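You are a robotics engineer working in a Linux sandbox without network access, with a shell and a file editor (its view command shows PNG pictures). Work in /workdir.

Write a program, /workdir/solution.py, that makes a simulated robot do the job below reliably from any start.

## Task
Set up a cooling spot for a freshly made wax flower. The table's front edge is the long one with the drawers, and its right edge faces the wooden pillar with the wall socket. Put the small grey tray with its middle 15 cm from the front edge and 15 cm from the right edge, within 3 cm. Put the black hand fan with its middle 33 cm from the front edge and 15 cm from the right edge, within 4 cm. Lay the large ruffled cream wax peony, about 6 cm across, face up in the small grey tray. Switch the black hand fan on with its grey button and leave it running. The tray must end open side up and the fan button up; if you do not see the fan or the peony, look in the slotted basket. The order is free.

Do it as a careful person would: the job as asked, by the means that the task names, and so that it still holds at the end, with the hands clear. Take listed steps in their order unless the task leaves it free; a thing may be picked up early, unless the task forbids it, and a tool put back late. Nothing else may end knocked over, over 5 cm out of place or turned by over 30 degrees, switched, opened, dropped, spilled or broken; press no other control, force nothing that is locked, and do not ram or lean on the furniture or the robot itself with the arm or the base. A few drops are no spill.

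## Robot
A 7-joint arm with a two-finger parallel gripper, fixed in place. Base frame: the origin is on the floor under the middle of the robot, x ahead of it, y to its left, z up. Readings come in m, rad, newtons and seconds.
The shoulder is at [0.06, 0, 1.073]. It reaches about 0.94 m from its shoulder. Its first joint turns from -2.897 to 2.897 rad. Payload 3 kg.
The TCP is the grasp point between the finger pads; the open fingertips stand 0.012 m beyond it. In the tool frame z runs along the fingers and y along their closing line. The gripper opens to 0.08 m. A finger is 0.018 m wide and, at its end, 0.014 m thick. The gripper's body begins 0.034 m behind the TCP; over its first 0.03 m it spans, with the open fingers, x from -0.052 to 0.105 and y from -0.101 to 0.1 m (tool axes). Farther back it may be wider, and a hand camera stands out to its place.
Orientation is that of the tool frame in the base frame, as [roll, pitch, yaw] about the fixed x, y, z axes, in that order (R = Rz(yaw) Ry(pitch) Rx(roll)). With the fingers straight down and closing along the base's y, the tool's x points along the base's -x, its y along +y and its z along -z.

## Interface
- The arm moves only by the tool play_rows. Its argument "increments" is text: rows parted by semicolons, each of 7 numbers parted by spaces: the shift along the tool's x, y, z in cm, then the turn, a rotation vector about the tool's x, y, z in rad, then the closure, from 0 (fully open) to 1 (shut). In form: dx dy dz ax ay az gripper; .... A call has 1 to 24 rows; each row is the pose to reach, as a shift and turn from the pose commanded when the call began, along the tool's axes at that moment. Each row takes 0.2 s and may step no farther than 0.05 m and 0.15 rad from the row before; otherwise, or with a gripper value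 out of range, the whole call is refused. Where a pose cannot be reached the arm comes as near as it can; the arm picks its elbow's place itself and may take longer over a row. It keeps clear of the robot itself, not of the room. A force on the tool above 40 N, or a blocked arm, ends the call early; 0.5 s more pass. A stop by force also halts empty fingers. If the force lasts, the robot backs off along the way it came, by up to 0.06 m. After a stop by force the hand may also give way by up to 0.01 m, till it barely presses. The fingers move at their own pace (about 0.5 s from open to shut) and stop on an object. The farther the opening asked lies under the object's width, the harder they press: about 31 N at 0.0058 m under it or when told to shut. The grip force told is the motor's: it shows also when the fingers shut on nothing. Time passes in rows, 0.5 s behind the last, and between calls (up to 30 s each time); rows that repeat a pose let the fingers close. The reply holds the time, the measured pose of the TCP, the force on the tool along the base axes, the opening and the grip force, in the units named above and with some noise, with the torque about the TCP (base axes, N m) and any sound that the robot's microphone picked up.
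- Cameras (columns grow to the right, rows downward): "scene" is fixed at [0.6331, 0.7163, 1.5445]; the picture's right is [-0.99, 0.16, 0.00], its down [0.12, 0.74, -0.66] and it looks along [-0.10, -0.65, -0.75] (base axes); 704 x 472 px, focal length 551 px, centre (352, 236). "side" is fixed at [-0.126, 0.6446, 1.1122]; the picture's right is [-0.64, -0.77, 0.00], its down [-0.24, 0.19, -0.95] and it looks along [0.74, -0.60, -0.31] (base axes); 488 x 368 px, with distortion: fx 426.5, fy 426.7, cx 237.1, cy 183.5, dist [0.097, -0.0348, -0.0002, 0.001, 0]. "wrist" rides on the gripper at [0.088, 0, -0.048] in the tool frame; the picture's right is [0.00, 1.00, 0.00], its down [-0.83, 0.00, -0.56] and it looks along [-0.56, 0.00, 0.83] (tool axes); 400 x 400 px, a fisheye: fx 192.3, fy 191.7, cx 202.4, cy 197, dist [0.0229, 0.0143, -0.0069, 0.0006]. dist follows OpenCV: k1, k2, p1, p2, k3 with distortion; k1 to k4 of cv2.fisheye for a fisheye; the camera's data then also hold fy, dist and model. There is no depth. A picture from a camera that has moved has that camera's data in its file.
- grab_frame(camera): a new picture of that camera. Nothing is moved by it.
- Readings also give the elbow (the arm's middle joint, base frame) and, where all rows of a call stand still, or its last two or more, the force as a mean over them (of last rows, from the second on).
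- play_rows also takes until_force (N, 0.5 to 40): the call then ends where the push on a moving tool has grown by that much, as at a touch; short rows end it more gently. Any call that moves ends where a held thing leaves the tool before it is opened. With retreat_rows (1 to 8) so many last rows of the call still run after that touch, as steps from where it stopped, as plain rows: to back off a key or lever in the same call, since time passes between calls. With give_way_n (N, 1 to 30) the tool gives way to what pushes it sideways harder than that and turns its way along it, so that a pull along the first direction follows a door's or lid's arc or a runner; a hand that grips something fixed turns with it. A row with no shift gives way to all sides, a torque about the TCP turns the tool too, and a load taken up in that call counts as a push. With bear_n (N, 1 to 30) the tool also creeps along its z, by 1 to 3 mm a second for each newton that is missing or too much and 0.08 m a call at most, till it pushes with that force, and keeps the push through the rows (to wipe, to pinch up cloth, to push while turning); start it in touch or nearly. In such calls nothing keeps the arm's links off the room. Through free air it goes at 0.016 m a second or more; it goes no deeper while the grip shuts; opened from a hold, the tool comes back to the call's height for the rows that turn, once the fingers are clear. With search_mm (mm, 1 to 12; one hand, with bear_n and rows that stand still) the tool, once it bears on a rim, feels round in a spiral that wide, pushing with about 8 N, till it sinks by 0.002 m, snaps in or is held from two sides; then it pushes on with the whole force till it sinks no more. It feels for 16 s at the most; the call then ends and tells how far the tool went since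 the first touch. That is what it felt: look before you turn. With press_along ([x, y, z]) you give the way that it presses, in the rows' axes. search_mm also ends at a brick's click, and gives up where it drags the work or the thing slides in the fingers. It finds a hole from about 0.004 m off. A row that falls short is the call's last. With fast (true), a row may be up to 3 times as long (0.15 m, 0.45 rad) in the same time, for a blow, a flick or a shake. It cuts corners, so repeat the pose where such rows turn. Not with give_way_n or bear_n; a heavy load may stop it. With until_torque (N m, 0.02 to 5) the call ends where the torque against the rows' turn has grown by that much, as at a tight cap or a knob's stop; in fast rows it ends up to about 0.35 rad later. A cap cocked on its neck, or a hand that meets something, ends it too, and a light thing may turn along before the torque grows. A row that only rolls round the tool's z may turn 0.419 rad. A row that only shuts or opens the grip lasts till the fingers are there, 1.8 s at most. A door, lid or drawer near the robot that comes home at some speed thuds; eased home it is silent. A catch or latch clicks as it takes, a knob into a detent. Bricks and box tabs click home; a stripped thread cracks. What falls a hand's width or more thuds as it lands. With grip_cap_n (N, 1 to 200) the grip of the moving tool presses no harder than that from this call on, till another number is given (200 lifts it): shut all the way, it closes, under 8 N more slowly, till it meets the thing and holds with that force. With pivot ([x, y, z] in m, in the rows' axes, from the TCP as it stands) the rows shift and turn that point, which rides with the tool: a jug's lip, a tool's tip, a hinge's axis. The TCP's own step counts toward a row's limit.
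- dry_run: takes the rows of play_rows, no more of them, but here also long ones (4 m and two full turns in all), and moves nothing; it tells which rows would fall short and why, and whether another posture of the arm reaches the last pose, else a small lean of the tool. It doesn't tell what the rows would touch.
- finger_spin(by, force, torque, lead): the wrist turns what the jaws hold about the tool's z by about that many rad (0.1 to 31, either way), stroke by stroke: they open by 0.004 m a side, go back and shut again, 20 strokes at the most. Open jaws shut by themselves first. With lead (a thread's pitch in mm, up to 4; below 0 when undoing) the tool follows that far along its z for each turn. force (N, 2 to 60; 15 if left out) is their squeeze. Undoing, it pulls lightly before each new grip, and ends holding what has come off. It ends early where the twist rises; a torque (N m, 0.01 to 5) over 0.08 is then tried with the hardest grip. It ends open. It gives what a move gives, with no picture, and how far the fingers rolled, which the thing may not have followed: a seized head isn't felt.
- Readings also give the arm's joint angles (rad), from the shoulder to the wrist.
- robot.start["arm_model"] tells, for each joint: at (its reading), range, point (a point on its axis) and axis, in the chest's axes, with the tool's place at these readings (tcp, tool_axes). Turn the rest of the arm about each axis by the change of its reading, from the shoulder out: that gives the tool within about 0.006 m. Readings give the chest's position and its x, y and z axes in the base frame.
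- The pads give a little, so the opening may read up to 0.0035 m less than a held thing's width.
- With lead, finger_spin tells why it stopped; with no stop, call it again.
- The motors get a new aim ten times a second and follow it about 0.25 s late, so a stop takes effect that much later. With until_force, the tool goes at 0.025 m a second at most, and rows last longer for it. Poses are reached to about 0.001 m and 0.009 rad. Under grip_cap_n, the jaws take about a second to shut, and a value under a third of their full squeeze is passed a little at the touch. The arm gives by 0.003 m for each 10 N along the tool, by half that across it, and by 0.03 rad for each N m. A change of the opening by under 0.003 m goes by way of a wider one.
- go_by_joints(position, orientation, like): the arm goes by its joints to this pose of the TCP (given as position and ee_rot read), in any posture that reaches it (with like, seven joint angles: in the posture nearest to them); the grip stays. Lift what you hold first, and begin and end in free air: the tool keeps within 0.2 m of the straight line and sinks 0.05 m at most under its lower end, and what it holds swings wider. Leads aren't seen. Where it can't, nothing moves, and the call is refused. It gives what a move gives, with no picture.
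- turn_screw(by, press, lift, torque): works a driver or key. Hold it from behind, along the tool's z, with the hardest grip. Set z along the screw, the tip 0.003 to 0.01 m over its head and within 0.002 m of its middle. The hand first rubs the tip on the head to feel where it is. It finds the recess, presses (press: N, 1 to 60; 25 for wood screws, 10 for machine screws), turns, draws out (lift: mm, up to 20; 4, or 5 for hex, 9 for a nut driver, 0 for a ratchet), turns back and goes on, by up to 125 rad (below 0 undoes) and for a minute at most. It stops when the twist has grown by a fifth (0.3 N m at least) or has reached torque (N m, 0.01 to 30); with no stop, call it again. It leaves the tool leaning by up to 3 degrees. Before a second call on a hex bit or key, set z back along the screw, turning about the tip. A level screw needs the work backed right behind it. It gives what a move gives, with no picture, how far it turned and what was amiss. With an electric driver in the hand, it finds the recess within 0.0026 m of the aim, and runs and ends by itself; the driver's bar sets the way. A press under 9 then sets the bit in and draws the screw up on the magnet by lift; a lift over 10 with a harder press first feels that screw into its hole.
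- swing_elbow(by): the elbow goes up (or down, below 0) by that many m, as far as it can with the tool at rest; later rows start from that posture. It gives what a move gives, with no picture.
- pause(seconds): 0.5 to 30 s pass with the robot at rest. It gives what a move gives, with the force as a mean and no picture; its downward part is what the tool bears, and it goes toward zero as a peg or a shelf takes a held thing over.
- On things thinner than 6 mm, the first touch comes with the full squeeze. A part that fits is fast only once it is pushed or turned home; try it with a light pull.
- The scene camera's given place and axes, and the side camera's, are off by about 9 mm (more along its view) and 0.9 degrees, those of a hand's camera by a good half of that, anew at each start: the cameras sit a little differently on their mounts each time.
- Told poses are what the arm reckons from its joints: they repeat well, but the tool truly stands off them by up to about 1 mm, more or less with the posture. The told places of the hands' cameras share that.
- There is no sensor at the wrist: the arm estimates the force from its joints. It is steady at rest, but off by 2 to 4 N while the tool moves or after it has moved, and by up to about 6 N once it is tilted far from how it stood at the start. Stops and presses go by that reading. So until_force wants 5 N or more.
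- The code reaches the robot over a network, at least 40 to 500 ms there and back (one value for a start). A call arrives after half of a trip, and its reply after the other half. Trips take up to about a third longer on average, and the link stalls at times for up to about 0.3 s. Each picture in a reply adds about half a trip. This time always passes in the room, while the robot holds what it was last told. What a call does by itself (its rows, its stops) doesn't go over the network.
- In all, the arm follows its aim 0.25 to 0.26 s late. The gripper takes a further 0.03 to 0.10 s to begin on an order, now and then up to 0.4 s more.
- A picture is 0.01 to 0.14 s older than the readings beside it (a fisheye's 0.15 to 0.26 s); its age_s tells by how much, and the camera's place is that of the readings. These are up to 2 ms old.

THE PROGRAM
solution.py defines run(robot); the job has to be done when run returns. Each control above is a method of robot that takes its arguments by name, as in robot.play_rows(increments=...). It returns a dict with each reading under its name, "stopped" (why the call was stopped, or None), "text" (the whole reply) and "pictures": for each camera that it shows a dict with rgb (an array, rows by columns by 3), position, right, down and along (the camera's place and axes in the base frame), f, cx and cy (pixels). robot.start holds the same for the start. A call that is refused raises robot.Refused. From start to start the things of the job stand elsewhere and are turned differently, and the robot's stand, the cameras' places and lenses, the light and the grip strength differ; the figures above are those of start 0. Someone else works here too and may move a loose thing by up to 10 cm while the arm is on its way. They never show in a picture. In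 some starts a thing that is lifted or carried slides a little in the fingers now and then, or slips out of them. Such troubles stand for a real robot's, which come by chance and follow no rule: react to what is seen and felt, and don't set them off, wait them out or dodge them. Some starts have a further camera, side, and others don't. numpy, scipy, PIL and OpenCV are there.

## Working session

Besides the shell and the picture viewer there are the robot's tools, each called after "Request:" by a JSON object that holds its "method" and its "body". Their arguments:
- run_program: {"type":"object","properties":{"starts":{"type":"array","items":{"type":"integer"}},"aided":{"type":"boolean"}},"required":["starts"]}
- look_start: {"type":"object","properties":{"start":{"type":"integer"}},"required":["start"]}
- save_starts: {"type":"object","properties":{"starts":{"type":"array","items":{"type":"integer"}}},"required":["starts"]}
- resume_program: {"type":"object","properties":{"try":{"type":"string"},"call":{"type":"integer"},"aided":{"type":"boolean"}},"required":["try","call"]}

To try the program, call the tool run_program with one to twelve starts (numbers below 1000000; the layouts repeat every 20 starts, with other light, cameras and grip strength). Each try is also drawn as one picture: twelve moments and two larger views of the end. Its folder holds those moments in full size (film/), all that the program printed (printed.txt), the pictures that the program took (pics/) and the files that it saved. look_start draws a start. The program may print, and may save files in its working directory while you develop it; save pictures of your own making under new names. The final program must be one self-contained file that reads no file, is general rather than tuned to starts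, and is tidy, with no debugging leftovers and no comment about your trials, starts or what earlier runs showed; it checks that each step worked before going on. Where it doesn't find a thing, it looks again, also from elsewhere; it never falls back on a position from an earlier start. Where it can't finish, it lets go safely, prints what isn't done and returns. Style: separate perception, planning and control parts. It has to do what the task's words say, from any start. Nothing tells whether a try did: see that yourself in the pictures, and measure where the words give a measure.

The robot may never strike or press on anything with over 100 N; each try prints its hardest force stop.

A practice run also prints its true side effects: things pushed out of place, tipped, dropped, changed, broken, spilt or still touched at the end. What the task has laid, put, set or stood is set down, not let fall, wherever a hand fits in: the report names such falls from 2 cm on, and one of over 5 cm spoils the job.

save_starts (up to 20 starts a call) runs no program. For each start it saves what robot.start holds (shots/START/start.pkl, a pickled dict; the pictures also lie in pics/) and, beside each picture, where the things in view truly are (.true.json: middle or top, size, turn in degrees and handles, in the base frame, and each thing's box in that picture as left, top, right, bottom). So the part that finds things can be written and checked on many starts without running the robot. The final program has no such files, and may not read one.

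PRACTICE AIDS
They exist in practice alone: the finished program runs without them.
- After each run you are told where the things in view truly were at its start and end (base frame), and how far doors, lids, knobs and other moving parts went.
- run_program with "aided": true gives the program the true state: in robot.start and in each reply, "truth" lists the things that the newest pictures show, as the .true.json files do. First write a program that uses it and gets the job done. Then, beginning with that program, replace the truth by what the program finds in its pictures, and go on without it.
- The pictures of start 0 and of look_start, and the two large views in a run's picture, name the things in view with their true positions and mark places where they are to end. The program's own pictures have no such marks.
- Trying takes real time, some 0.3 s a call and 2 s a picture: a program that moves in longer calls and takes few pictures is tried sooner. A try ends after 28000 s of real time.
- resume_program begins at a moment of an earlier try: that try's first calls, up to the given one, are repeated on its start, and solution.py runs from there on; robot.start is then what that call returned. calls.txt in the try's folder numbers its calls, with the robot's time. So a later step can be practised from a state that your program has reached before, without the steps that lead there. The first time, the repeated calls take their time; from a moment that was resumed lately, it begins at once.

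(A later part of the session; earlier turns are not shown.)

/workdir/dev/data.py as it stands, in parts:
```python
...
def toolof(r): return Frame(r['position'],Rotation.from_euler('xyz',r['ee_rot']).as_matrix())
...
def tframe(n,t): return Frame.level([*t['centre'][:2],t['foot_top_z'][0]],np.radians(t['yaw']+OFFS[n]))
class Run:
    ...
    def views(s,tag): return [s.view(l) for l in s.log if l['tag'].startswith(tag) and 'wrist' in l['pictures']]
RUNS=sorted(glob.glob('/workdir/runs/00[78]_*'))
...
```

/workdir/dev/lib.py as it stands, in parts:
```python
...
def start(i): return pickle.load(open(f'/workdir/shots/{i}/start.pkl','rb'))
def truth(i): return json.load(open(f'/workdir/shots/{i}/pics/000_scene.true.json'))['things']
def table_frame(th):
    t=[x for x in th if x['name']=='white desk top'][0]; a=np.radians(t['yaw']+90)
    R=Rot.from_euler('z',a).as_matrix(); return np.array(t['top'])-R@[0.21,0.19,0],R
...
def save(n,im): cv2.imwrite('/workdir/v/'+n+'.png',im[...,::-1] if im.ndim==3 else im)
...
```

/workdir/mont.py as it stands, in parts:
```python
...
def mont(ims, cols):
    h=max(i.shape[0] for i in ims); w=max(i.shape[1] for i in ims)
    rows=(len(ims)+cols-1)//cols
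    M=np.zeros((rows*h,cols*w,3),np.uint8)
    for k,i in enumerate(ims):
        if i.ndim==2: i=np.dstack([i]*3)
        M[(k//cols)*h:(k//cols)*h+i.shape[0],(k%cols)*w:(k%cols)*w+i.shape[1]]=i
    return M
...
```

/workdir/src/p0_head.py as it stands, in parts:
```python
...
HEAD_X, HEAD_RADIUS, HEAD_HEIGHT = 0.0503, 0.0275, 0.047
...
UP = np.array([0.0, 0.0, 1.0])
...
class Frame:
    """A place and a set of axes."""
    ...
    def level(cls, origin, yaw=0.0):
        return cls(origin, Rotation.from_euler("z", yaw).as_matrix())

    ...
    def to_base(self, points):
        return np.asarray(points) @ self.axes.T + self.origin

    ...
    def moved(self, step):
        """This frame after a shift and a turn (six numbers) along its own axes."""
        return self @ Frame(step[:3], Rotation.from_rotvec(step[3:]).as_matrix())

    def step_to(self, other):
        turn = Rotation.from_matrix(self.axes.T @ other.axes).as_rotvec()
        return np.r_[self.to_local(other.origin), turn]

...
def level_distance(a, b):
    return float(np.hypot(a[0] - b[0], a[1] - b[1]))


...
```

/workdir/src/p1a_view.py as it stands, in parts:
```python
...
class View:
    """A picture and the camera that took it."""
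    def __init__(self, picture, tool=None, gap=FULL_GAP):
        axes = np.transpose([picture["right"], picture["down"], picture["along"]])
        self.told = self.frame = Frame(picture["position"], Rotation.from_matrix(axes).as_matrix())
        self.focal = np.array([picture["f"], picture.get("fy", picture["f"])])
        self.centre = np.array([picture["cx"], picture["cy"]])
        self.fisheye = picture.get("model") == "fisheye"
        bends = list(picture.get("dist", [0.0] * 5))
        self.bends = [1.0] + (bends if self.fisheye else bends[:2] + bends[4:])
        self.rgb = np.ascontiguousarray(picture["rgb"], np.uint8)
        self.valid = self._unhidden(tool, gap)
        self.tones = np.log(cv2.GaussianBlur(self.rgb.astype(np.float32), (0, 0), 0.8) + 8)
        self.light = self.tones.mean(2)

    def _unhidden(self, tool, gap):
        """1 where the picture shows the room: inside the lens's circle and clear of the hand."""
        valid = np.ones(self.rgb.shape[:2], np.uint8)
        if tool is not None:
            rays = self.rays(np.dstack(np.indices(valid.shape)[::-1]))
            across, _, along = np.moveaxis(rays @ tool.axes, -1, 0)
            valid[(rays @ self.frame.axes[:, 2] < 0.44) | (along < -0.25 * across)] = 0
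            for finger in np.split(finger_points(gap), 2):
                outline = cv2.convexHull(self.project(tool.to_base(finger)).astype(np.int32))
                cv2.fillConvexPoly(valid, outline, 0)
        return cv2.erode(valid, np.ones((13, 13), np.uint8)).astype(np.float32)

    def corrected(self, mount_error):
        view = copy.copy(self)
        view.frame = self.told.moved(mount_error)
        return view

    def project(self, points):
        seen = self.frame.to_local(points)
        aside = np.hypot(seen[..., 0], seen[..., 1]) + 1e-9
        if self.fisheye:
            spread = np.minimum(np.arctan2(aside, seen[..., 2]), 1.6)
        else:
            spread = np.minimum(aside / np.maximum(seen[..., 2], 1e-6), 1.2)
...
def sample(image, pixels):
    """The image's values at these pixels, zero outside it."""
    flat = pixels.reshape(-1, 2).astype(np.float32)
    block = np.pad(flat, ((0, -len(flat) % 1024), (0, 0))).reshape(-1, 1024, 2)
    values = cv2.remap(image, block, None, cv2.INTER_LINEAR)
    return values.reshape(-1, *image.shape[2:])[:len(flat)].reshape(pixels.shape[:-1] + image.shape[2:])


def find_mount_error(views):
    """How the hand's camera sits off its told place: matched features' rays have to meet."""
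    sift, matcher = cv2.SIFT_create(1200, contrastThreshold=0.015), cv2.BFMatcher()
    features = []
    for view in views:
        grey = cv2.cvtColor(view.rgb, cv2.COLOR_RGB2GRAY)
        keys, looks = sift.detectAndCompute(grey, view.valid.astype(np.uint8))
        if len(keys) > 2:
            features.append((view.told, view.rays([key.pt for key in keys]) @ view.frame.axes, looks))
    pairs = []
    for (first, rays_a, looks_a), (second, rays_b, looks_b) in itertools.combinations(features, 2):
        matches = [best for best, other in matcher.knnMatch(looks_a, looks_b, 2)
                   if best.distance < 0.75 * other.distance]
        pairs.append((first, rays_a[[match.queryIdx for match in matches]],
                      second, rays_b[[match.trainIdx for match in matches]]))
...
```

View /workdir/v/a.png

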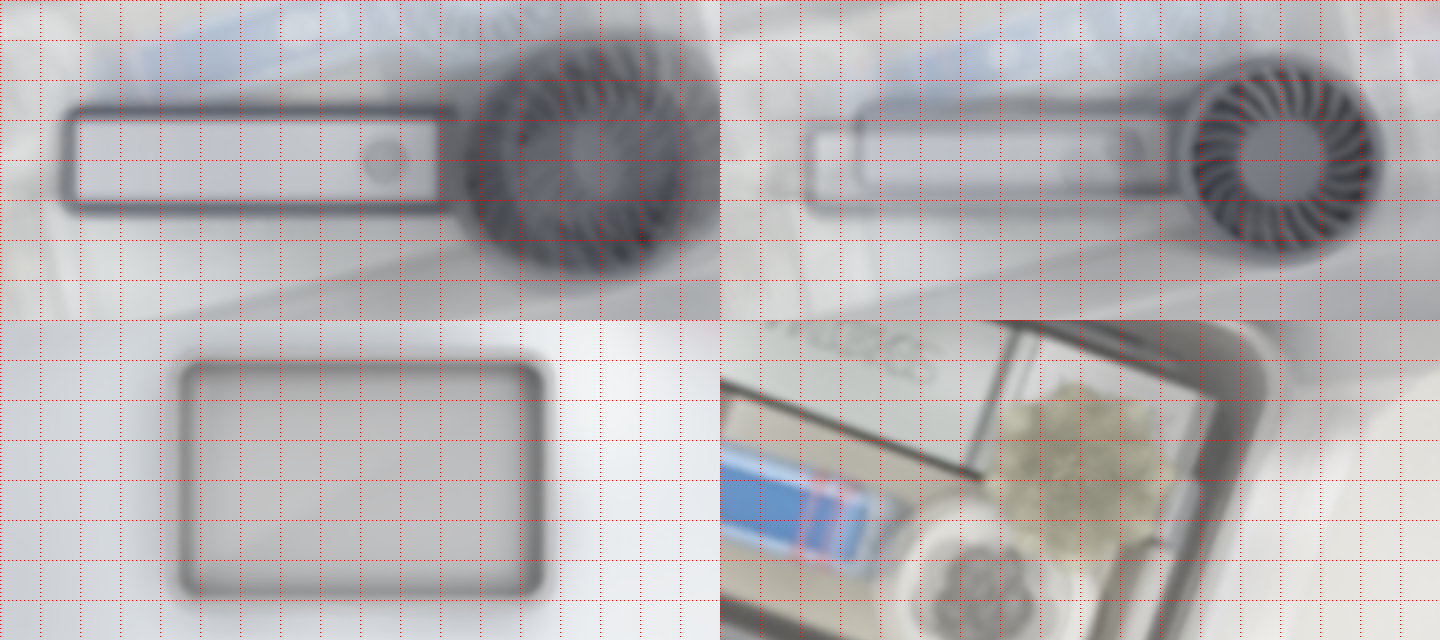

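```bash
cd /workdir && python3 - <<'E'
s=open('src/p1a_view.py').read()
s=s.replace('''        self.tones = np.log(cv2.GaussianBlur(self.rgb.astype(np.float32), (0, 0), 0.8) + 8)
        self.light = self.tones.mean(2)
''','''        self.tones = self._tones()
''')
s=s.replace('''        return cv2.erode(valid, np.ones((13, 13), np.uint8)).astype(np.float32)
''','''        return cv2.erode(valid, np.ones((13, 13), np.uint8))

    def _tones(self):
        """Logarithmic maps, free of the colour cast and zero for white; NaN where hidden."""
        logs = np.log(cv2.GaussianBlur(self.rgb.astype(np.float32), (0, 0), 0.7) + 8)
        shown = logs[(self.valid > 0) & (self.rgb.max(2) < 250)]
        light = shown.mean(1)
        logs -= np.median(shown[light >= np.percentile(light, 70)], 0)
        logs[self.valid == 0] = np.nan
        red, green, blue = cv2.split(logs)
        return {"light": green, "blue": blue, "yellow": green - blue, "red": red - green,
                "not navy": np.maximum(red, blue - 0.4)}
''')
s=s.replace('''"""The image's values at these pixels, zero outside it."""''','''"""The image's values at these pixels, NaN outside it."""''')
s=s.replace('''cv2.remap(image, block, None, cv2.INTER_LINEAR)
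    return values.reshape(-1, *image.shape[2:])[:len(flat)].reshape(pixels.shape[:-1] + image.shape[2:])''','''cv2.remap(image, block, None, cv2.INTER_LINEAR, borderValue=np.nan)
    return values.ravel()[:len(flat)].reshape(pixels.shape[:-1])''')
s=s.replace("view.valid.astype(np.uint8)","view.valid")
open('src/p1a_view.py','w').write(s)
E
cat > src/p1b_pattern.py <<'E'

def straight_edge(start, end, rising, count):
    """Rows of a point on an edge and the direction in which the tone rises across it."""
    return np.c_[np.linspace(start, end, count), np.tile(rising, (count, 1))]


def round_edge(middle, radius, sign, count):
    turns = np.linspace(0, 2 * np.pi, count, endpoint=False)
    outward = np.c_[np.cos(turns), np.sin(turns), np.zeros(count)]
    return np.c_[middle + radius * outward, sign * outward]


def box_edge(middle, length, width, sign, spacing, corner=0.0):
    sides = []
    for outward, along, out, half in (((1, 0, 0), (0, 1, 0), length / 2, width / 2 - corner),
                                      ((0, 1, 0), (1, 0, 0), width / 2, length / 2 - corner)):
        for side in np.outer((1, -1), outward):
            ends = middle + out * side + np.outer((-half, half), along)
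            sides.append(straight_edge(*ends, sign * side, int(2 * half / spacing) + 2))
    return np.vstack(sides)


class Pattern:
    """The edges that a thing shows in one tone, in its own axes.

    An edge is tested by two probes that lie `width` to either side of it.
    """

    def __init__(self, tone, contrast, *edges):
        self.tone, self.contrast = tone, contrast
        self.points, self.rising = np.hsplit(np.vstack(edges), 2)

    def _probes(self, width):
        return np.array([self.points + width * self.rising, self.points - width * self.rising])

    def _agreement(self, high, low):
        rise = high - low
        return rise / (abs(rise) + self.contrast)

    def _agreements(self, views, frames, width):
        probes = self._probes(width)
        points = np.stack([frame.to_base(probes) for frame in frames], 1)
        return np.hstack([self._agreement(*sample(view.tones[self.tone], view.project(points)))
                          for view in views])

    def match(self, views, frame, width):
        """How well the edges agree with the views, from -1 to 1. Up to half of them may be hidden."""
        found = self._agreements(views, [frame], width)
        return np.nansum(found) / max(np.isfinite(found).sum(), found.size / 2)

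    def search(self, views, plane, size, step, yaws, count):
        """The best level frames on a plane, from its origin to `size` along its x and y."""
        probes = self._probes(1.5 * step)
        border = int(np.linalg.norm(probes[..., :2], axis=-1).max() / step) + 2
        rows, columns = (np.array(size) / step).astype(int)
        grid = np.moveaxis(np.mgrid[-border:rows + border, -border:columns + border, :1], 0, -1)[:, :, 0]
        heights, layer_of = np.unique(probes[..., 2].round(3), return_inverse=True)
        totals = np.zeros((len(yaws), rows, columns), np.float32)
        for view in views:
            layers = [sample(view.tones[self.tone], view.project(plane.to_base(grid * step + z * UP)))
                      for z in heights]
            windows = np.lib.stride_tricks.sliding_window_view(np.array(layers), (rows, columns), (1, 2))
            for total, yaw in zip(totals, yaws):
                cells = (Frame.level(np.zeros(3), yaw).to_base(probes) / step + border).round().astype(int)
                for high, low in zip(*np.dstack([layer_of, cells[..., :2]])):
                    total += cv2.patchNaNs(self._agreement(windows[tuple(high)], windows[tuple(low)]), 0)
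        peaks = np.argwhere(totals == ndimage.maximum_filter(totals, 7))
        peaks = peaks[np.argsort(-totals[tuple(peaks.T)])[:count]]
        return [plane @ Frame.level([row * step, column * step, 0], yaws[turn])
                for turn, row, column in peaks]

    def refine(self, views, frame, spread, widths):
        """The frame nearby that agrees best, sought within `spread` for each of its six freedoms."""
        random, free = np.random.default_rng(0), np.flatnonzero(spread)
        scatter = np.diag(np.square(spread)[free])
        for width in np.r_[np.geomspace(*widths, 8), [widths[1]] * 6]:
            steps = np.zeros((25 * len(free), 6))
            steps[:, free] = random.multivariate_normal(np.zeros(len(free)), scatter, len(steps))
            scores = np.nansum(self._agreements(views, [frame.moved(step) for step in steps], width), 1)
            best = steps[np.argsort(-scores)[:len(steps) // 6]]
            scatter = 0.35 * scatter + 0.65 * best[:, free].T @ best[:, free] / len(best)
            frame = frame.moved(best.mean(0))
        return frame

E
cd dev && cat > t3.py <<'E'
from data import *
TABLE=Pattern("blue",0.06,straight_edge((0,0.02,0),(0,0.5,0),(1,0,0),20),straight_edge((0.02,0,0),(0.42,0,0),(0,1,0),20))
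import sys
for i in range(20):
    s=start(i); T=Frame(*table_frame(truth(i))); t=time.time()
    vs=[View(s['pictures']['wrist'],toolof(s),0.08),View(s['pictures']['scene'])]
    c=TABLE.search(vs,Frame.level([-0.4,-0.9,0.76]),(1.4,1.8),0.015,np.radians(range(-180,180,4)),4)
    print(i,[(list((T.step_to(f)*[1000,1000,0,0,0,57])[[0,1,5]].round().astype(int).tolist()),round(float(TABLE.match(vs,f,0.022)),2)) for f in c],round(time.time()-t,1))
E
python3 t3.py
```

```text
0 [([-20, 15, -4], 0.88), ([415, -30, 84], 0.8), ([-125, -255, -16], 0.5), ([-35, 240, -80], 0.43)] 0.2
1 [([455, -26, 87], 0.74), ([20, -15, -1], 0.77), ([583, -4, 91], 0.63), ([-22, -142, -5], 0.6)] 0.2
2 [([460, -10, 92], 0.73), ([-20, 5, -4], 0.89), ([550, -10, 88], 0.53), ([445, 5, 111], 0.53)] 0.2
3 [([460, -20, 92], 0.68), ([10, -20, 0], 0.87), ([565, -35, 88], 0.75), ([505, 475, 167], 0.77)] 0.2
4 [([10, 0, 0], 0.86), ([460, 0, 92], 0.64), ([535, -15, 88], 0.71), ([40, 390, -96], 0.54)] 0.2
5 [([445, -5, 92], 0.72), ([10, -35, 4], 0.82), ([490, 460, 167], 0.75), ([535, -35, 88], 0.64)] 0.2
6 [([-5, -5, 0], 0.84), ([430, -20, 88], 0.74), ([-50, -95, -8], 0.61), ([430, -155, 92], 0.69)] 0.2
7 [([-5, 0, 0], 0.84), ([40, -180, 4], 0.6), ([400, -30, 84], 0.66), ([415, -165, 92], 0.56)] 0.2
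8 [([-25, -5, -4], 0.83), ([410, -50, 84], 0.71), ([-25, 625, -84], 0.83), ([5, 475, -88], 0.71)] 0.2
9 [([430, 0, 88], 0.62), ([10, 0, 4], 0.83), ([535, 0, 84], 0.54), ([415, 330, -175], 0.58)] 0.2
10 [([-5, 30, -4], 0.68), ([430, -15, 84], 0.53), ([25, -240, 4], 0.55), ([-20, 270, -84], 0.46)] 0.2
11 [([10, 10, 0], 0.85), ([460, 10, 92], 0.7), ([550, -20, 88], 0.48), ([25, 490, -92], 0.64)] 0.2
12 [([400, -30, 84], 0.65), ([-5, 15, -4], 0.71), ([520, -15, 88], 0.53), ([445, 15, 107], 0.5)] 0.2
13 [([455, 10, 92], 0.71), ([5, -5, 0], 0.84), ([485, 475, 171], 0.72), ([530, -20, 88], 0.75)] 0.2
14 [([-10, -5, -4], 0.85), ([545, -35, 88], 0.81), ([440, -20, 88], 0.71), ([35, 655, -96], 0.58)] 0.2
15 [([-5, 15, -4], 0.86), ([415, -15, 84], 0.73), ([520, -30, 84], 0.64), ([415, 300, -171], 0.46)] 0.2
16 [([10, -30, 4], 0.77), ([475, 0, 92], 0.69), ([400, -30, 84], 0.68), ([-5, 255, -92], 0.61)] 0.2
17 [([415, -15, 84], 0.73), ([-5, 30, -4], 0.81), ([250, -195, 175], 0.64), ([565, 45, 96], 0.51)] 0.2
18 [([-5, 0, 0], 0.89), ([460, 0, 88], 0.69), ([-5, 675, -92], 0.67), ([10, 510, -92], 0.48)] 0.2
19 [([-20, 0, -4], 0.87), ([25, 675, -92], 0.66), ([25, 525, -92], 0.54), ([490, 0, 92], 0.69)] 0.2
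```

```bash
cd /workdir/dev && cat > t3.py <<'E'
from data import *
TABLE=Pattern("blue",0.06,straight_edge((0,0.02,0),(0,1.0,0),(1,0,0),40),straight_edge((0.02,0,0),(0.42,0,0),(0,1,0),20))
def fm(T,f): return list((T.step_to(f)*[1000,1000,0,0,0,57])[[0,1,5]].round().astype(int).tolist())
for i in range(20):
    s=start(i); T=Frame(*table_frame(truth(i))); t=time.time()
    vs=[View(s['pictures']['wrist'],toolof(s),0.08),View(s['pictures']['scene'])]
    c=TABLE.search(vs,Frame.level([-0.4,-0.9,0.76]),(1.4,1.8),0.015,np.radians(range(-180,180,2)),8)
    out=[]
    for f in c:
        fs=[TABLE.refine([v],f,(0.015,0.015,0,0,0,0.03),(0.02,0.005)) for v in vs]
        ms=[round(float(TABLE.match([v],g,0.005)),2) for v,g in zip(vs,fs)]
        out.append((round(np.mean(ms).item(),2),ms,fm(T,fs[0]),fm(T,fs[1])))
    out.sort(reverse=True)
    print(i,out[0],out[1][:3],round(time.time()-t,1))
E
python3 t3.py
```

```text
0 (0.88, [0.9, 0.85], [-9, -6, 0], [-2, -3, 1]) (0.6, [0.68, 0.52], [464, -5, 90]) 0.7
1 (0.82, [0.78, 0.87], [-4, 0, 0], [13, -21, -1]) (0.55, [0.4, 0.7], [96, -118, -164]) 0.7
2 (0.74, [0.62, 0.86], [39, 0, -1], [3, -22, 1]) (0.69, [0.83, 0.55], [565, -13, 88]) 0.7
3 (0.89, [0.85, 0.93], [-2, -9, 0], [17, -31, 1]) (0.64, [0.69, 0.58], [441, -11, 89]) 0.7
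4 (0.83, [0.84, 0.83], [-2, 3, -1], [28, 0, 2]) (0.62, [0.69, 0.55], [546, -4, 89]) 0.7
5 (0.86, [0.79, 0.93], [2, -4, 0], [-13, -30, -1]) (0.69, [0.74, 0.64], [92, -321, -160]) 0.7
6 (0.85, [0.84, 0.87], [-5, -6, 0], [4, 0, 0]) (0.76, [0.78, 0.74], [-3, -138, 0]) 0.7
7 (0.84, [0.81, 0.87], [6, -6, 0], [-15, 3, -1]) (0.55, [0.71, 0.4], [14, -178, 1]) 0.7
8 (0.87, [0.87, 0.87], [1, -3, 0], [1, -6, 0]) (0.64, [0.55, 0.73], [10, -136, 1]) 0.7
9 (0.78, [0.68, 0.88], [-10, -6, 1], [-8, 18, 0]) (0.7, [0.71, 0.69], [442, -4, 89]) 0.7
10 (0.71, [0.57, 0.86], [0, 1, -1], [6, 18, 0]) (0.57, [0.69, 0.46], [1, -223, -1]) 0.7
11 (0.85, [0.78, 0.93], [4, -3, 0], [5, 11, -1]) (0.58, [0.72, 0.45], [2, -137, 0]) 0.7
12 (0.65, [0.61, 0.68], [-8, -6, 0], [9, 9, 1]) (0.54, [0.55, 0.52], [503, -7, 89]) 0.7
13 (0.83, [0.86, 0.8], [11, -9, 0], [0, -20, 0]) (0.64, [0.56, 0.71], [-1, -298, -2]) 0.7
14 (0.83, [0.85, 0.81], [1, -4, 0], [11, -19, -2]) (0.67, [0.67, 0.67], [6, -221, 0]) 0.7
15 (0.77, [0.69, 0.85], [7, -1, 0], [12, 16, -1]) (0.54, [0.36, 0.73], [567, 305, 164]) 0.7
16 (0.9, [0.91, 0.88], [2, -3, 1], [-19, -16, -1]) (0.58, [0.71, 0.45], [21, -389, 2]) 0.7
17 (0.74, [0.66, 0.83], [-2, -2, 0], [-7, 36, -1]) (0.71, [0.6, 0.82], [149, -184, -169]) 0.7
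18 (0.9, [0.92, 0.87], [0, -2, 0], [-12, 8, 1]) (0.71, [0.61, 0.8], [-2, -270, 0]) 0.7
19 (0.83, [0.81, 0.85], [-3, 10, 0], [-1, -12, 0]) (0.66, [0.62, 0.69], [-3, -273, 0]) 0.7
```

```bash
cd /workdir/dev && cat > t3.py <<'E'
from data import *
FRONT=straight_edge((0,0.02,0),(0,1.0,0),(1,0,0),36); RIGHT=straight_edge((0.02,0,0),(0.42,0,0),(0,1,0),24)
TABLE=Pattern("blue",0.04,FRONT,RIGHT)
parts=[Pattern("blue",0.04,e) for e in (FRONT[:12],FRONT[12:],RIGHT)]
def fm(T,f): return list((T.step_to(f)*[1000,1000,0,0,0,57])[[0,1,5]].round().astype(int).tolist())
def quality(vs,fs):
    A=[];W=[]
    for v,f in zip(vs,fs):
        a=TABLE._agreements([v],[f],0.005)[0]
        w=np.min([sample(v.tones['blue'],v.project(f.to_base(TABLE._probes(d)[0]))) for d in (0.015,0.06,0.1)],0)
        A.append(a*np.clip(2+w/0.3,0,1))
    A=np.array(A)
    return [round(float(np.nansum(p)/max(np.isfinite(p).sum(),8)),2) for p in np.split(A,[12,36],1)]
for i in range(20):
    s=start(i); T=Frame(*table_frame(truth(i))); t=time.time()
    vs=[View(s['pictures']['wrist'],toolof(s),0.08),View(s['pictures']['scene'])]
    c=TABLE.search(vs,Frame.level([-0.4,-0.9,0.76]),(1.4,1.8),0.015,np.radians(range(-180,180,2)),12)
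    out=[]
    for f in c:
        fs=[TABLE.refine([v],f,(0.015,0.015,0,0,0,0.03),(0.015,0.005)) for v in vs]
        ms=quality(vs,fs)
        out.append((round(np.mean(ms).item()+min(ms),2)/2,ms,fm(T,fs[0]),fm(T,fs[1])))
    out.sort(reverse=True)
    print(i,out[0],out[1][:3],round(time.time()-t,1))
E
python3 t3.py
```

```text
0 (0.545, [0.91, 0.37, 0.89], [-9, -5, 0], [-3, -2, 1]) (0.42, [0.38, 0.53, 0.48], [596, -339, -1]) 0.9
1 (0.615, [0.94, 0.48, 0.82], [-4, 0, 0], [13, -21, -1]) (0.25, [0.55, 0.1, 0.56], [421, -21, 80]) 0.9
2 (0.6, [0.84, 0.48, 0.85], [41, -3, 0], [1, -20, 1]) (0.435, [0.87, 0.29, 0.57], [439, -12, 87]) 0.8
3 (0.635, [0.95, 0.48, 0.94], [-4, -7, -1], [15, -28, 1]) (0.485, [0.92, 0.35, 0.58], [438, -17, 88]) 0.8
4 (0.605, [0.9, 0.47, 0.86], [0, 0, 0], [28, 3, 1]) (0.405, [0.87, 0.26, 0.53], [445, -5, 89]) 0.8
5 (0.635, [0.95, 0.48, 0.94], [2, -3, 0], [-12, -31, -1]) (0.375, [0.73, 0.23, 0.6], [418, -11, 84]) 0.8
6 (0.85, [0.95, 0.83, 0.83], [-5, -6, 0], [2, 0, 0]) (0.54, [0.65, 0.86, 0.43], [-8, -136, -1]) 0.8
7 (0.865, [0.91, 0.93, 0.84], [5, -5, 0], [-11, -3, 0]) (0.39, [0.83, 0.24, 0.56], [440, -2, 90]) 0.8
8 (0.83, [0.94, 0.79, 0.87], [2, -2, 0], [-1, -6, 0]) (0.36, [0.64, 0.24, 0.55], [406, -54, 82]) 0.8
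9 (0.78, [0.94, 0.7, 0.95], [-8, -7, 1], [-9, 17, 0]) (0.565, [0.93, 0.46, 0.61], [440, -7, 88]) 0.8
10 (0.7, [0.83, 0.94, 0.61], [3, -1, 0], [3, 18, 0]) (0.375, [0.42, 0.84, 0.25], [-2, -227, -1]) 0.8
11 (0.88, [0.92, 0.93, 0.86], [4, -4, 0], [5, 10, 0]) (0.425, [0.57, 0.93, 0.26], [6, -139, 0]) 0.8
12 (0.48, [0.86, 0.36, 0.58], [-6, -7, 0], [6, 14, 0]) (0.35, [0.48, 0.33, 0.32], [508, -6, 89]) 0.8
13 (0.775, [0.94, 0.72, 0.83], [11, -9, 0], [-1, -19, 0]) (0.555, [0.53, 0.64, 0.57], [32, -298, -4]) 0.8
14 (0.785, [0.89, 0.73, 0.89], [4, -7, 0], [11, -17, -2]) (0.5, [0.56, 0.75, 0.42], [4, -211, 0]) 0.8
15 (0.82, [0.91, 0.78, 0.88], [7, -3, 0], [11, 19, -1]) (0.355, [0.72, 0.23, 0.49], [449, -7, 89]) 0.8
16 (0.785, [0.93, 0.72, 0.91], [3, -3, 1], [-21, -16, -1]) (0.435, [0.88, 0.29, 0.57], [422, -4, 88]) 0.8
17 (0.46, [0.92, 0.24, 0.88], [-2, -3, 1], [-8, 36, -1]) (0.315, [0.27, 0.19, 0.86], [665, -1, 1]) 0.8
18 (0.815, [0.93, 0.75, 0.95], [-2, -3, 0], [-11, 9, 1]) (0.6, [0.84, 0.92, 0.46], [-2, 780, 0]) 0.8
19 (0.785, [0.93, 0.74, 0.82], [-7, 12, -1], [-1, -9, 0]) (0.685, [0.87, 0.91, 0.58], [0, 783, -3]) 0.8
```

```bash
cd /workdir/dev && cat > t4.py <<'E'
from data import *
TRAY=Pattern("light",0.15,box_edge((0,0,0.0115),0.091,0.06,1,0.008,0.005),box_edge((0,0,0.003),0.08,0.049,-1,0.016,0.005))
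BASKET=Pattern("light",0.3,box_edge((0,0,0.07),0.239,0.127,1,0.012,0.02))
def fm(T,f,sym=True):
    d=T.step_to(f)
    if sym and abs(d[5])>np.pi/2: d=T.step_to(f@Frame.level([0,0,0],np.pi))
    return (d*[1000,1000,1000,57,57,57]).round(1)
for d in RUNS:
    r=Run(d); vs=r.views('survey'); T=r.table
    for n,P,step,tr in (('tray',TRAY,0.003,tframe('tray',vs[0].T['tray'])),('basket',BASKET,0.003,T@Frame.level([0.501,0.152,0],np.pi/2))):
        t=time.time()
        c=P.search(vs,T,(0.57,0.7),step,np.radians(np.arange(0,180,6 if n=='tray' else 3)),5)
        fs=[P.refine(vs,f,(0.003,0.003,0,0,0,0.05),(0.004,0.0015)) for f in c]
        ms=[P.match(vs,f,0.002) for f in fs]; o=np.argsort(ms)[::-1]
        lv=r.views('look tray' if n=='tray' else 'look fan')[:2]
        g=P.refine(lv,fs[o[0]],(0.003,0.003,0.002,0,0,0.05),(0.003,0.001))
        print(r.name,n,np.array(ms)[o].round(2).tolist(),fm(tr,fs[o[0]]),fm(tr,g),round(P.match(lv,g,0.002),2),round(time.time()-t,1))
E
python3 t4.py
```

```text
007_start0 tray [0.36, 0.24, 0.19, 0.18, 0.17] [0.2 0.7 0.  0.  0.  0.7] [-0.1 -0.4  1.3  0.   0.   0.1] 0.65 0.6
007_start0 basket [0.47, 0.33, 0.3, 0.25, 0.18] [-1.  -1.4  0.   0.   0.   0.1] [-0.2  0.4  2.8  0.   0.  -0.1] 0.68 0.8
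007_start1 tray [0.38, 0.22, 0.22, 0.19, 0.16] [1.8 2.  0.  0.  0.  0.5] [1.7 1.  1.2 0.  0.  0.7] 0.66 0.6
007_start1 basket [0.45, 0.31, 0.27, 0.26, 0.25] [-0.3 -2.1  0.   0.   0.   0.1] [ 0.3 -2.   2.3  0.   0.  -0.1] 0.68 0.8
008_start10 tray [0.38, 0.22, 0.19, 0.18, 0.17] [0.6 1.3 0.  0.  0.  0.8] [ 0.4  0.5  0.1  0.   0.  -0. ] 0.65 0.6
008_start10 basket [0.45, 0.27, 0.26, 0.24, 0.18] [ 0.5 -0.1  0.   0.   0.  -0.2] [ 0.6 -0.3  1.   0.   0.  -0.2] 0.67 0.9
008_start2 tray [0.35, 0.25, 0.19, 0.18, 0.18] [-1.2  0.7  0.   0.   0.   0.3] [-0.8  0.2 -0.7  0.   0.  -0.1] 0.64 0.6
008_start2 basket [0.49, 0.31, 0.27, 0.26, 0.19] [ 0.2  0.5  0.   0.   0.  -0. ] [ 0.9  0.5  2.2  0.   0.  -0. ] 0.69 0.9
008_start3 tray [0.39, 0.22, 0.19, 0.17, 0.17] [1.  1.9 0.  0.  0.  0.2] [ 0.8  1.2 -0.6  0.   0.  -0. ] 0.65 0.6
008_start3 basket [0.46, 0.32, 0.26, 0.23, 0.18] [ 0.4 -0.6  0.   0.   0.   0.2] [ 1.  -1.1  1.   0.   0.  -0.2] 0.67 0.9
008_start4 tray [0.36, 0.22, 0.18, 0.18, 0.16] [1.  4.2 0.  0.  0.  0.4] [1.1 1.  1.3 0.  0.  0. ] 0.64 0.6
008_start4 basket [0.41, 0.23, 0.22, 0.19, 0.19] [ 0.1 -1.8  0.   0.   0.  -0.2] [ 0.9 -0.9  2.   0.   0.  -0.3] 0.66 1.0
008_start5 tray [0.35, 0.21, 0.19, 0.19, 0.18] [-1.3  2.1  0.   0.   0.   1.2] [-1.6  1.1 -1.3  0.   0.   0.2] 0.63 0.7
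008_start5 basket [0.49, 0.33, 0.31, 0.27, 0.17] [2.2 1.1 0.  0.  0.  0.1] [ 2.1  0.8 -0.6  0.   0.  -0. ] 0.68 0.9
008_start6 tray [0.4, 0.23, 0.19, 0.17, 0.17] [1.3 0.1 0.  0.  0.  0.3] [ 0.7 -1.   1.   0.   0.   0.2] 0.65 0.6
008_start6 basket [0.47, 0.29, 0.27, 0.2, 0.2] [-1.5 -0.6  0.   0.   0.   0.3] [-1.2 -0.2  2.5  0.   0.  -0.1] 0.68 0.9
008_start7 tray [0.39, 0.23, 0.23, 0.2, 0.18] [-0.1  0.8  0.   0.   0.   0.8] [-0.6 -0.5  0.5  0.   0.   0.2] 0.64 0.6
008_start7 basket [0.48, 0.33, 0.3, 0.23, 0.18] [0.2 1.  0.  0.  0.  0.2] [ 0.2  0.5  1.3  0.   0.  -0.2] 0.68 0.9
008_start8 tray [0.41, 0.24, 0.19, 0.18, 0.18] [0.5 2.  0.  0.  0.  0.9] [0.8 0.9 0.1 0.  0.  0.1] 0.64 0.6
008_start8 basket [0.49, 0.33, 0.3, 0.27, 0.2] [ 0.9 -0.8  0.   0.   0.   0.2] [ 0.8 -0.9  1.7  0.   0.  -0. ] 0.68 1.0
```

```bash
cd /workdir/dev && cat > s5.py <<'E'
from data import *
ims=[]
def g(a,lo,hi): return (np.clip((np.nan_to_num(a,nan=lo)-lo)/(hi-lo),0,1)*255).astype(np.uint8)
for d in ('008_start2','008_start4','008_start7','008_start10'):
    r=Run(d)
    for v in (r.views('look peony')[0],r.views('look peony')[-1]):
        c=v.project(tframe('peony',v.T['peony']).origin).astype(int); x=np.clip(c[0]-70,0,260); y=np.clip(c[1]-60,0,260)
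        L=v.tones['light']; tex=cv2.GaussianBlur(np.minimum(abs(L-cv2.GaussianBlur(L,(0,0),1.5)),0.06),(0,0),2)
        for im in (v.rgb,g(v.tones['yellow'],-0.1,0.6),g(v.tones['red'],-0.2,0.3),g(tex,0,0.05)):
            ims.append(cv2.resize(im[y:y+140,x:x+140],None,fx=1.7,fy=1.7,interpolation=cv2.INTER_CUBIC))
        print(d,[round(float(np.nanmean(v.tones[k][c[1]-8:c[1]+8,c[0]-8:c[0]+8])),2) for k in ('light','yellow','red')],tex[c[1]-8:c[1]+8,c[0]-8:c[0]+8].mean())
save('a',mont(ims,8))
E
python3 s5.py
```

```text
008_start2 [-0.59, 0.21, 0.04] 0.036607567
008_start2 [-0.89, 0.23, 0.05] 0.031366397
008_start4 [-0.53, 0.19, 0.02] 0.02457928
008_start4 [-0.84, 0.24, 0.05] 0.022249898
008_start7 [-0.53, 0.18, 0.02] 0.029838793
008_start7 [-0.73, 0.23, 0.04] 0.029834935
008_start10 [-0.56, 0.19, 0.03] 0.030209258
008_start10 [-0.72, 0.22, 0.04] 0.031768143
```

View /workdir/v/a.png

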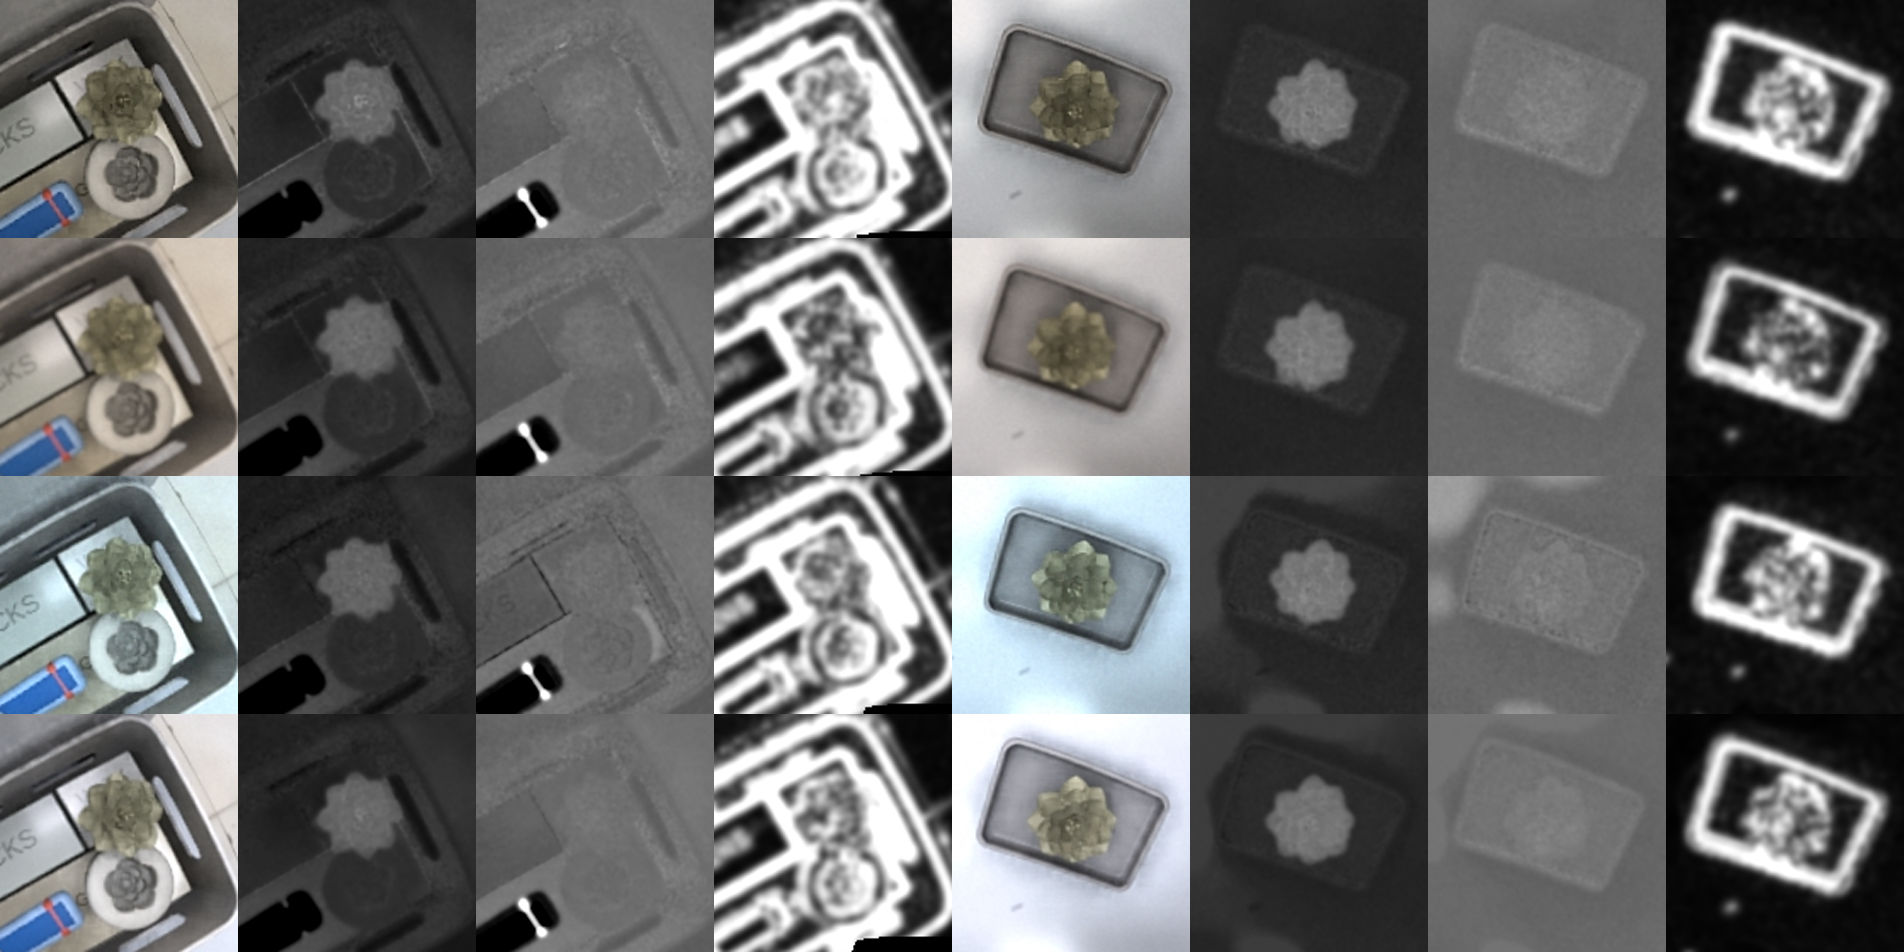

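```bash
cd /workdir && python3 - <<'E'
s=open('src/p1a_view.py').read()
s=s.replace('''return {"light": green, "blue": blue, "yellow": green - blue, "red": red - green,
                "not navy": np.maximum(red, blue - 0.4)}''','''return {"light": green, "blue": blue, "not navy": np.maximum(red, blue - 0.4),
                "cream": np.clip(green - blue - 3 * np.maximum(red - green - 0.08, 0), 0, 0.25)}''')
open('src/p1a_view.py','w').write(s)
E
cd dev; cat > s6.py <<'E'
from data import *
R,Z,A=np.meshgrid(np.arange(0,0.032,0.002),np.arange(0.034,-0.006,-0.002),np.arange(0,6.28,0.1),indexing='xy')
P=np.stack([R*np.cos(A),R*np.sin(A),Z],-1); out=[];ims=[]
for d in RUNS:
    r=Run(d); a=[]
    for v in r.views('survey')+r.views('look fan')[:2]+r.views('look peony')[:2]+r.views('hover peony')[:1]+r.views('hover fan')[:1]+r.views('grip fan')[:1]:
        a.append(sample(v.tones['cream'],v.project(tframe('peony',v.T['peony']).to_base(P))))
    a=[x for x in a if np.nanmin(np.nan_to_num(x[8:15,:4]))>0.12]
    out.append((np.nanmin(a,0)>0.11).mean(-1))
    if r.n in (2,7):
        ims+=[v.rgb for v in r.views('hover peony')[:1]+r.views('held peony')[:1]+r.views('hover fan')[:1]+r.views('held fan')[:1]+r.views('held tray')[:1]]
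print((np.mean(out,0)*9.9).astype(int))
save('a',mont(ims,5))
E
python3 s6.py 2>/dev/null
```

```text
[[0 0 0 0 0 0 0 0 0 0 0 0 0 0 0 0]
 [1 2 2 2 2 1 1 1 0 0 0 0 0 0 0 0]
 [5 5 6 5 4 3 2 1 0 0 0 0 0 0 0 0]
 [9 9 8 8 7 5 3 2 1 0 0 0 0 0 0 0]
 [9 9 9 9 8 8 6 4 2 0 0 0 0 0 0 0]
 [9 9 9 9 9 9 8 6 3 1 0 0 0 0 0 0]
 [9 9 9 9 9 9 9 8 5 2 0 0 0 0 0 0]
 [9 9 9 9 9 9 9 9 8 4 1 0 0 0 0 0]
 [9 9 9 9 9 9 9 9 9 7 3 0 0 0 0 0]
 [9 9 9 9 9 9 9 9 9 8 4 0 0 0 0 0]
 [9 9 9 9 9 9 9 9 9 9 6 2 0 0 0 0]
 [9 9 9 9 9 9 9 9 9 9 7 2 0 0 0 0]
 [9 9 9 9 9 9 9 9 9 9 7 3 0 0 0 0]
 [9 9 9 9 9 9 9 9 9 9 6 3 0 0 0 0]
 [9 9 9 9 9 9 9 9 9 8 5 2 0 0 0 0]
 [9 9 9 9 9 9 9 9 9 7 4 1 0 0 0 0]
 [9 9 9 9 9 9 9 9 8 5 3 1 0 0 0 0]
 [9 9 9 9 9 9 9 9 6 4 2 1 0 0 0 0]
 [9 9 9 9 9 9 9 7 4 3 1 1 0 0 0 0]
 [9 9 9 9 9 9 7 5 3 2 1 0 0 0 0 0]]
```

View /workdir/v/a.png

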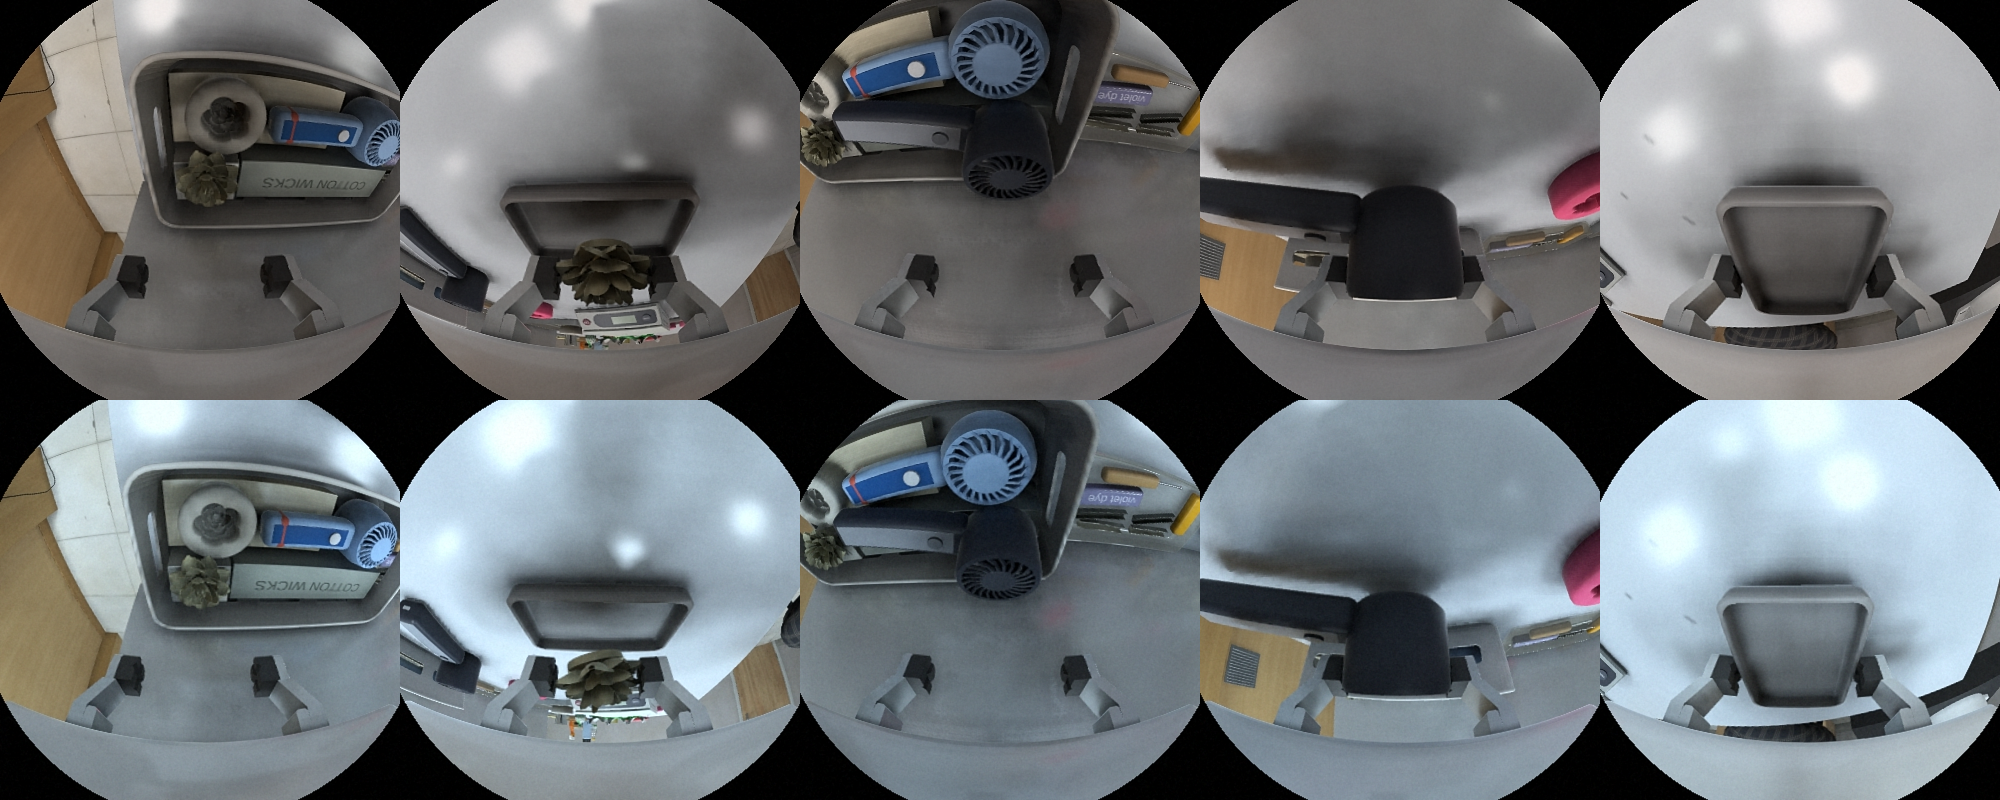

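```bash
cd /workdir/dev && cat > t5.py <<'E'
from data import *
PEONY=Pattern("cream",0.3,round_edge((0,0,0.012),0.0215,-1,32))
HEAD=Pattern("not navy",0.7,round_edge((0,0,0.03),0.028,1,24))
H=np.array([HEAD_X,0,0])
FAN=Pattern("not navy",0.4,
   box_edge((-0.0256,0,0.0213),0.0903,0.0204,-1,0.005,0.002),
   round_edge(H+0.047*UP,0.0112,-1,12),round_edge(H+0.047*UP,0.0228,1,16),
   *[round_edge(H+z*UP,0.0268,1,20) for z in (0.002,0.024,0.046)],
   *[box_edge((-0.0256,0,z),0.1,0.029,1,0.012,0.004) for z in (0.002,0.019)])
def fm(T,f): return (T.step_to(f)*[1000,1000,1000,57,57,57]).round(1)
def blobs(P,vs,T,step):
    c=[f for z in (0,0.025,0.05,0.075) for f in P.search(vs,T@Frame.level(z*UP),(0.57,0.6),step,[0],3)]
    c=[P.refine(vs,f,(0.003,0.003,0.01,0,0,0),(0.008,0.006)) for f in c]
    c.sort(key=lambda f:-P.match(vs,f,0.006)); o=[]
    for f in c:
        if all(level_distance(f.origin,g.origin)>0.02 for g in o): o.append(f)
    return o
if __name__=='__main__':
  for d in RUNS:
    r=Run(d); vs=r.views('survey'); T=r.table; t=time.time()
    tr=tframe('peony',vs[-1].T['peony']); tr=Frame(tr.origin,T.axes)
    c=blobs(PEONY,vs,T,0.005)
    lv=r.views('look peony')[:2]; g=PEONY.refine(lv,c[0],(0.003,0.003,0.005,0,0,0),(0.006,0.004))
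    hv=r.views('hover peony')[:1]; h=PEONY.refine(hv,g,(0.003,0.003,0,0,0,0),(0.006,0.004))
    print(r.name,'peony',[round(float(PEONY.match(vs,f,0.006)),2) for f in c[:3]],fm(tr,c[0])[:3],fm(tr,g)[:3],round(PEONY.match(lv,g,0.006),2),fm(tr,h)[:3],round(PEONY.match(hv,h,0.006),2),round(time.time()-t,1))
    tr=tframe('fan',vs[-1].T['fan']); c=blobs(HEAD,vs,T,0.006)
    lv=r.views('look fan')[:2]; g=FAN.refine(lv,tr.moved(np.array([0.003,0.003,0.005,0.05,0.05,0.05])),(0.003,0.003,0.005,0.08,0.08,0.08),(0.004,0.0015))
    print('    fan',[round(float(HEAD.match(vs,f,0.006)),2) for f in c[:3]],fm(tr,c[0])[:3],fm(tr,g),round(FAN.match(lv,g,0.002),2),round(FAN.match(vs,g,0.002),2),round(FAN.match(r.views('hover fan')[:1],g,0.002),2),round(time.time()-t,1))
E
python3 t5.py
```

```text
007_start0 peony [0.28, 0.19, 0.15] [-1.7 -0.8  2. ] [0.1 0.4 2.9] 0.34 [-0.1  0.7  2.9] 0.32 0.5
    fan [0.33, 0.31, 0.31] [ 41.   15.2 -15.3] [-0.6 -0.8  2.3 -2.9 -1.4 -0.5] 0.36 0.17 0.22 1.1Traceback (most recent call last):
  File "/workdir/dev/t5.py", line 23, in <module>
    lv=r.views('look peony')[:2]; g=PEONY.refine(lv,c[0],(0.003,0.003,0.005,0,0,0),(0.006,0.004))
                                    ~~~~~~~~~~~~^^^^^^^^^^^^^^^^^^^^^^^^^^^^^^^^^^^^^^^^^^^^^^^^^
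  File "<string>", line 350, in refine
  File "<string>", line 314, in _agreements
    return _nx.concatenate(arrs, 1, dtype=dtype, casting=casting)
           ~~~~~~~~~~~~~~~^^^^^^^^^^^^^^^^^^^^^^^^^^^^^^^^^^^^^^^
ValueError: need at least one array to concatenate
```

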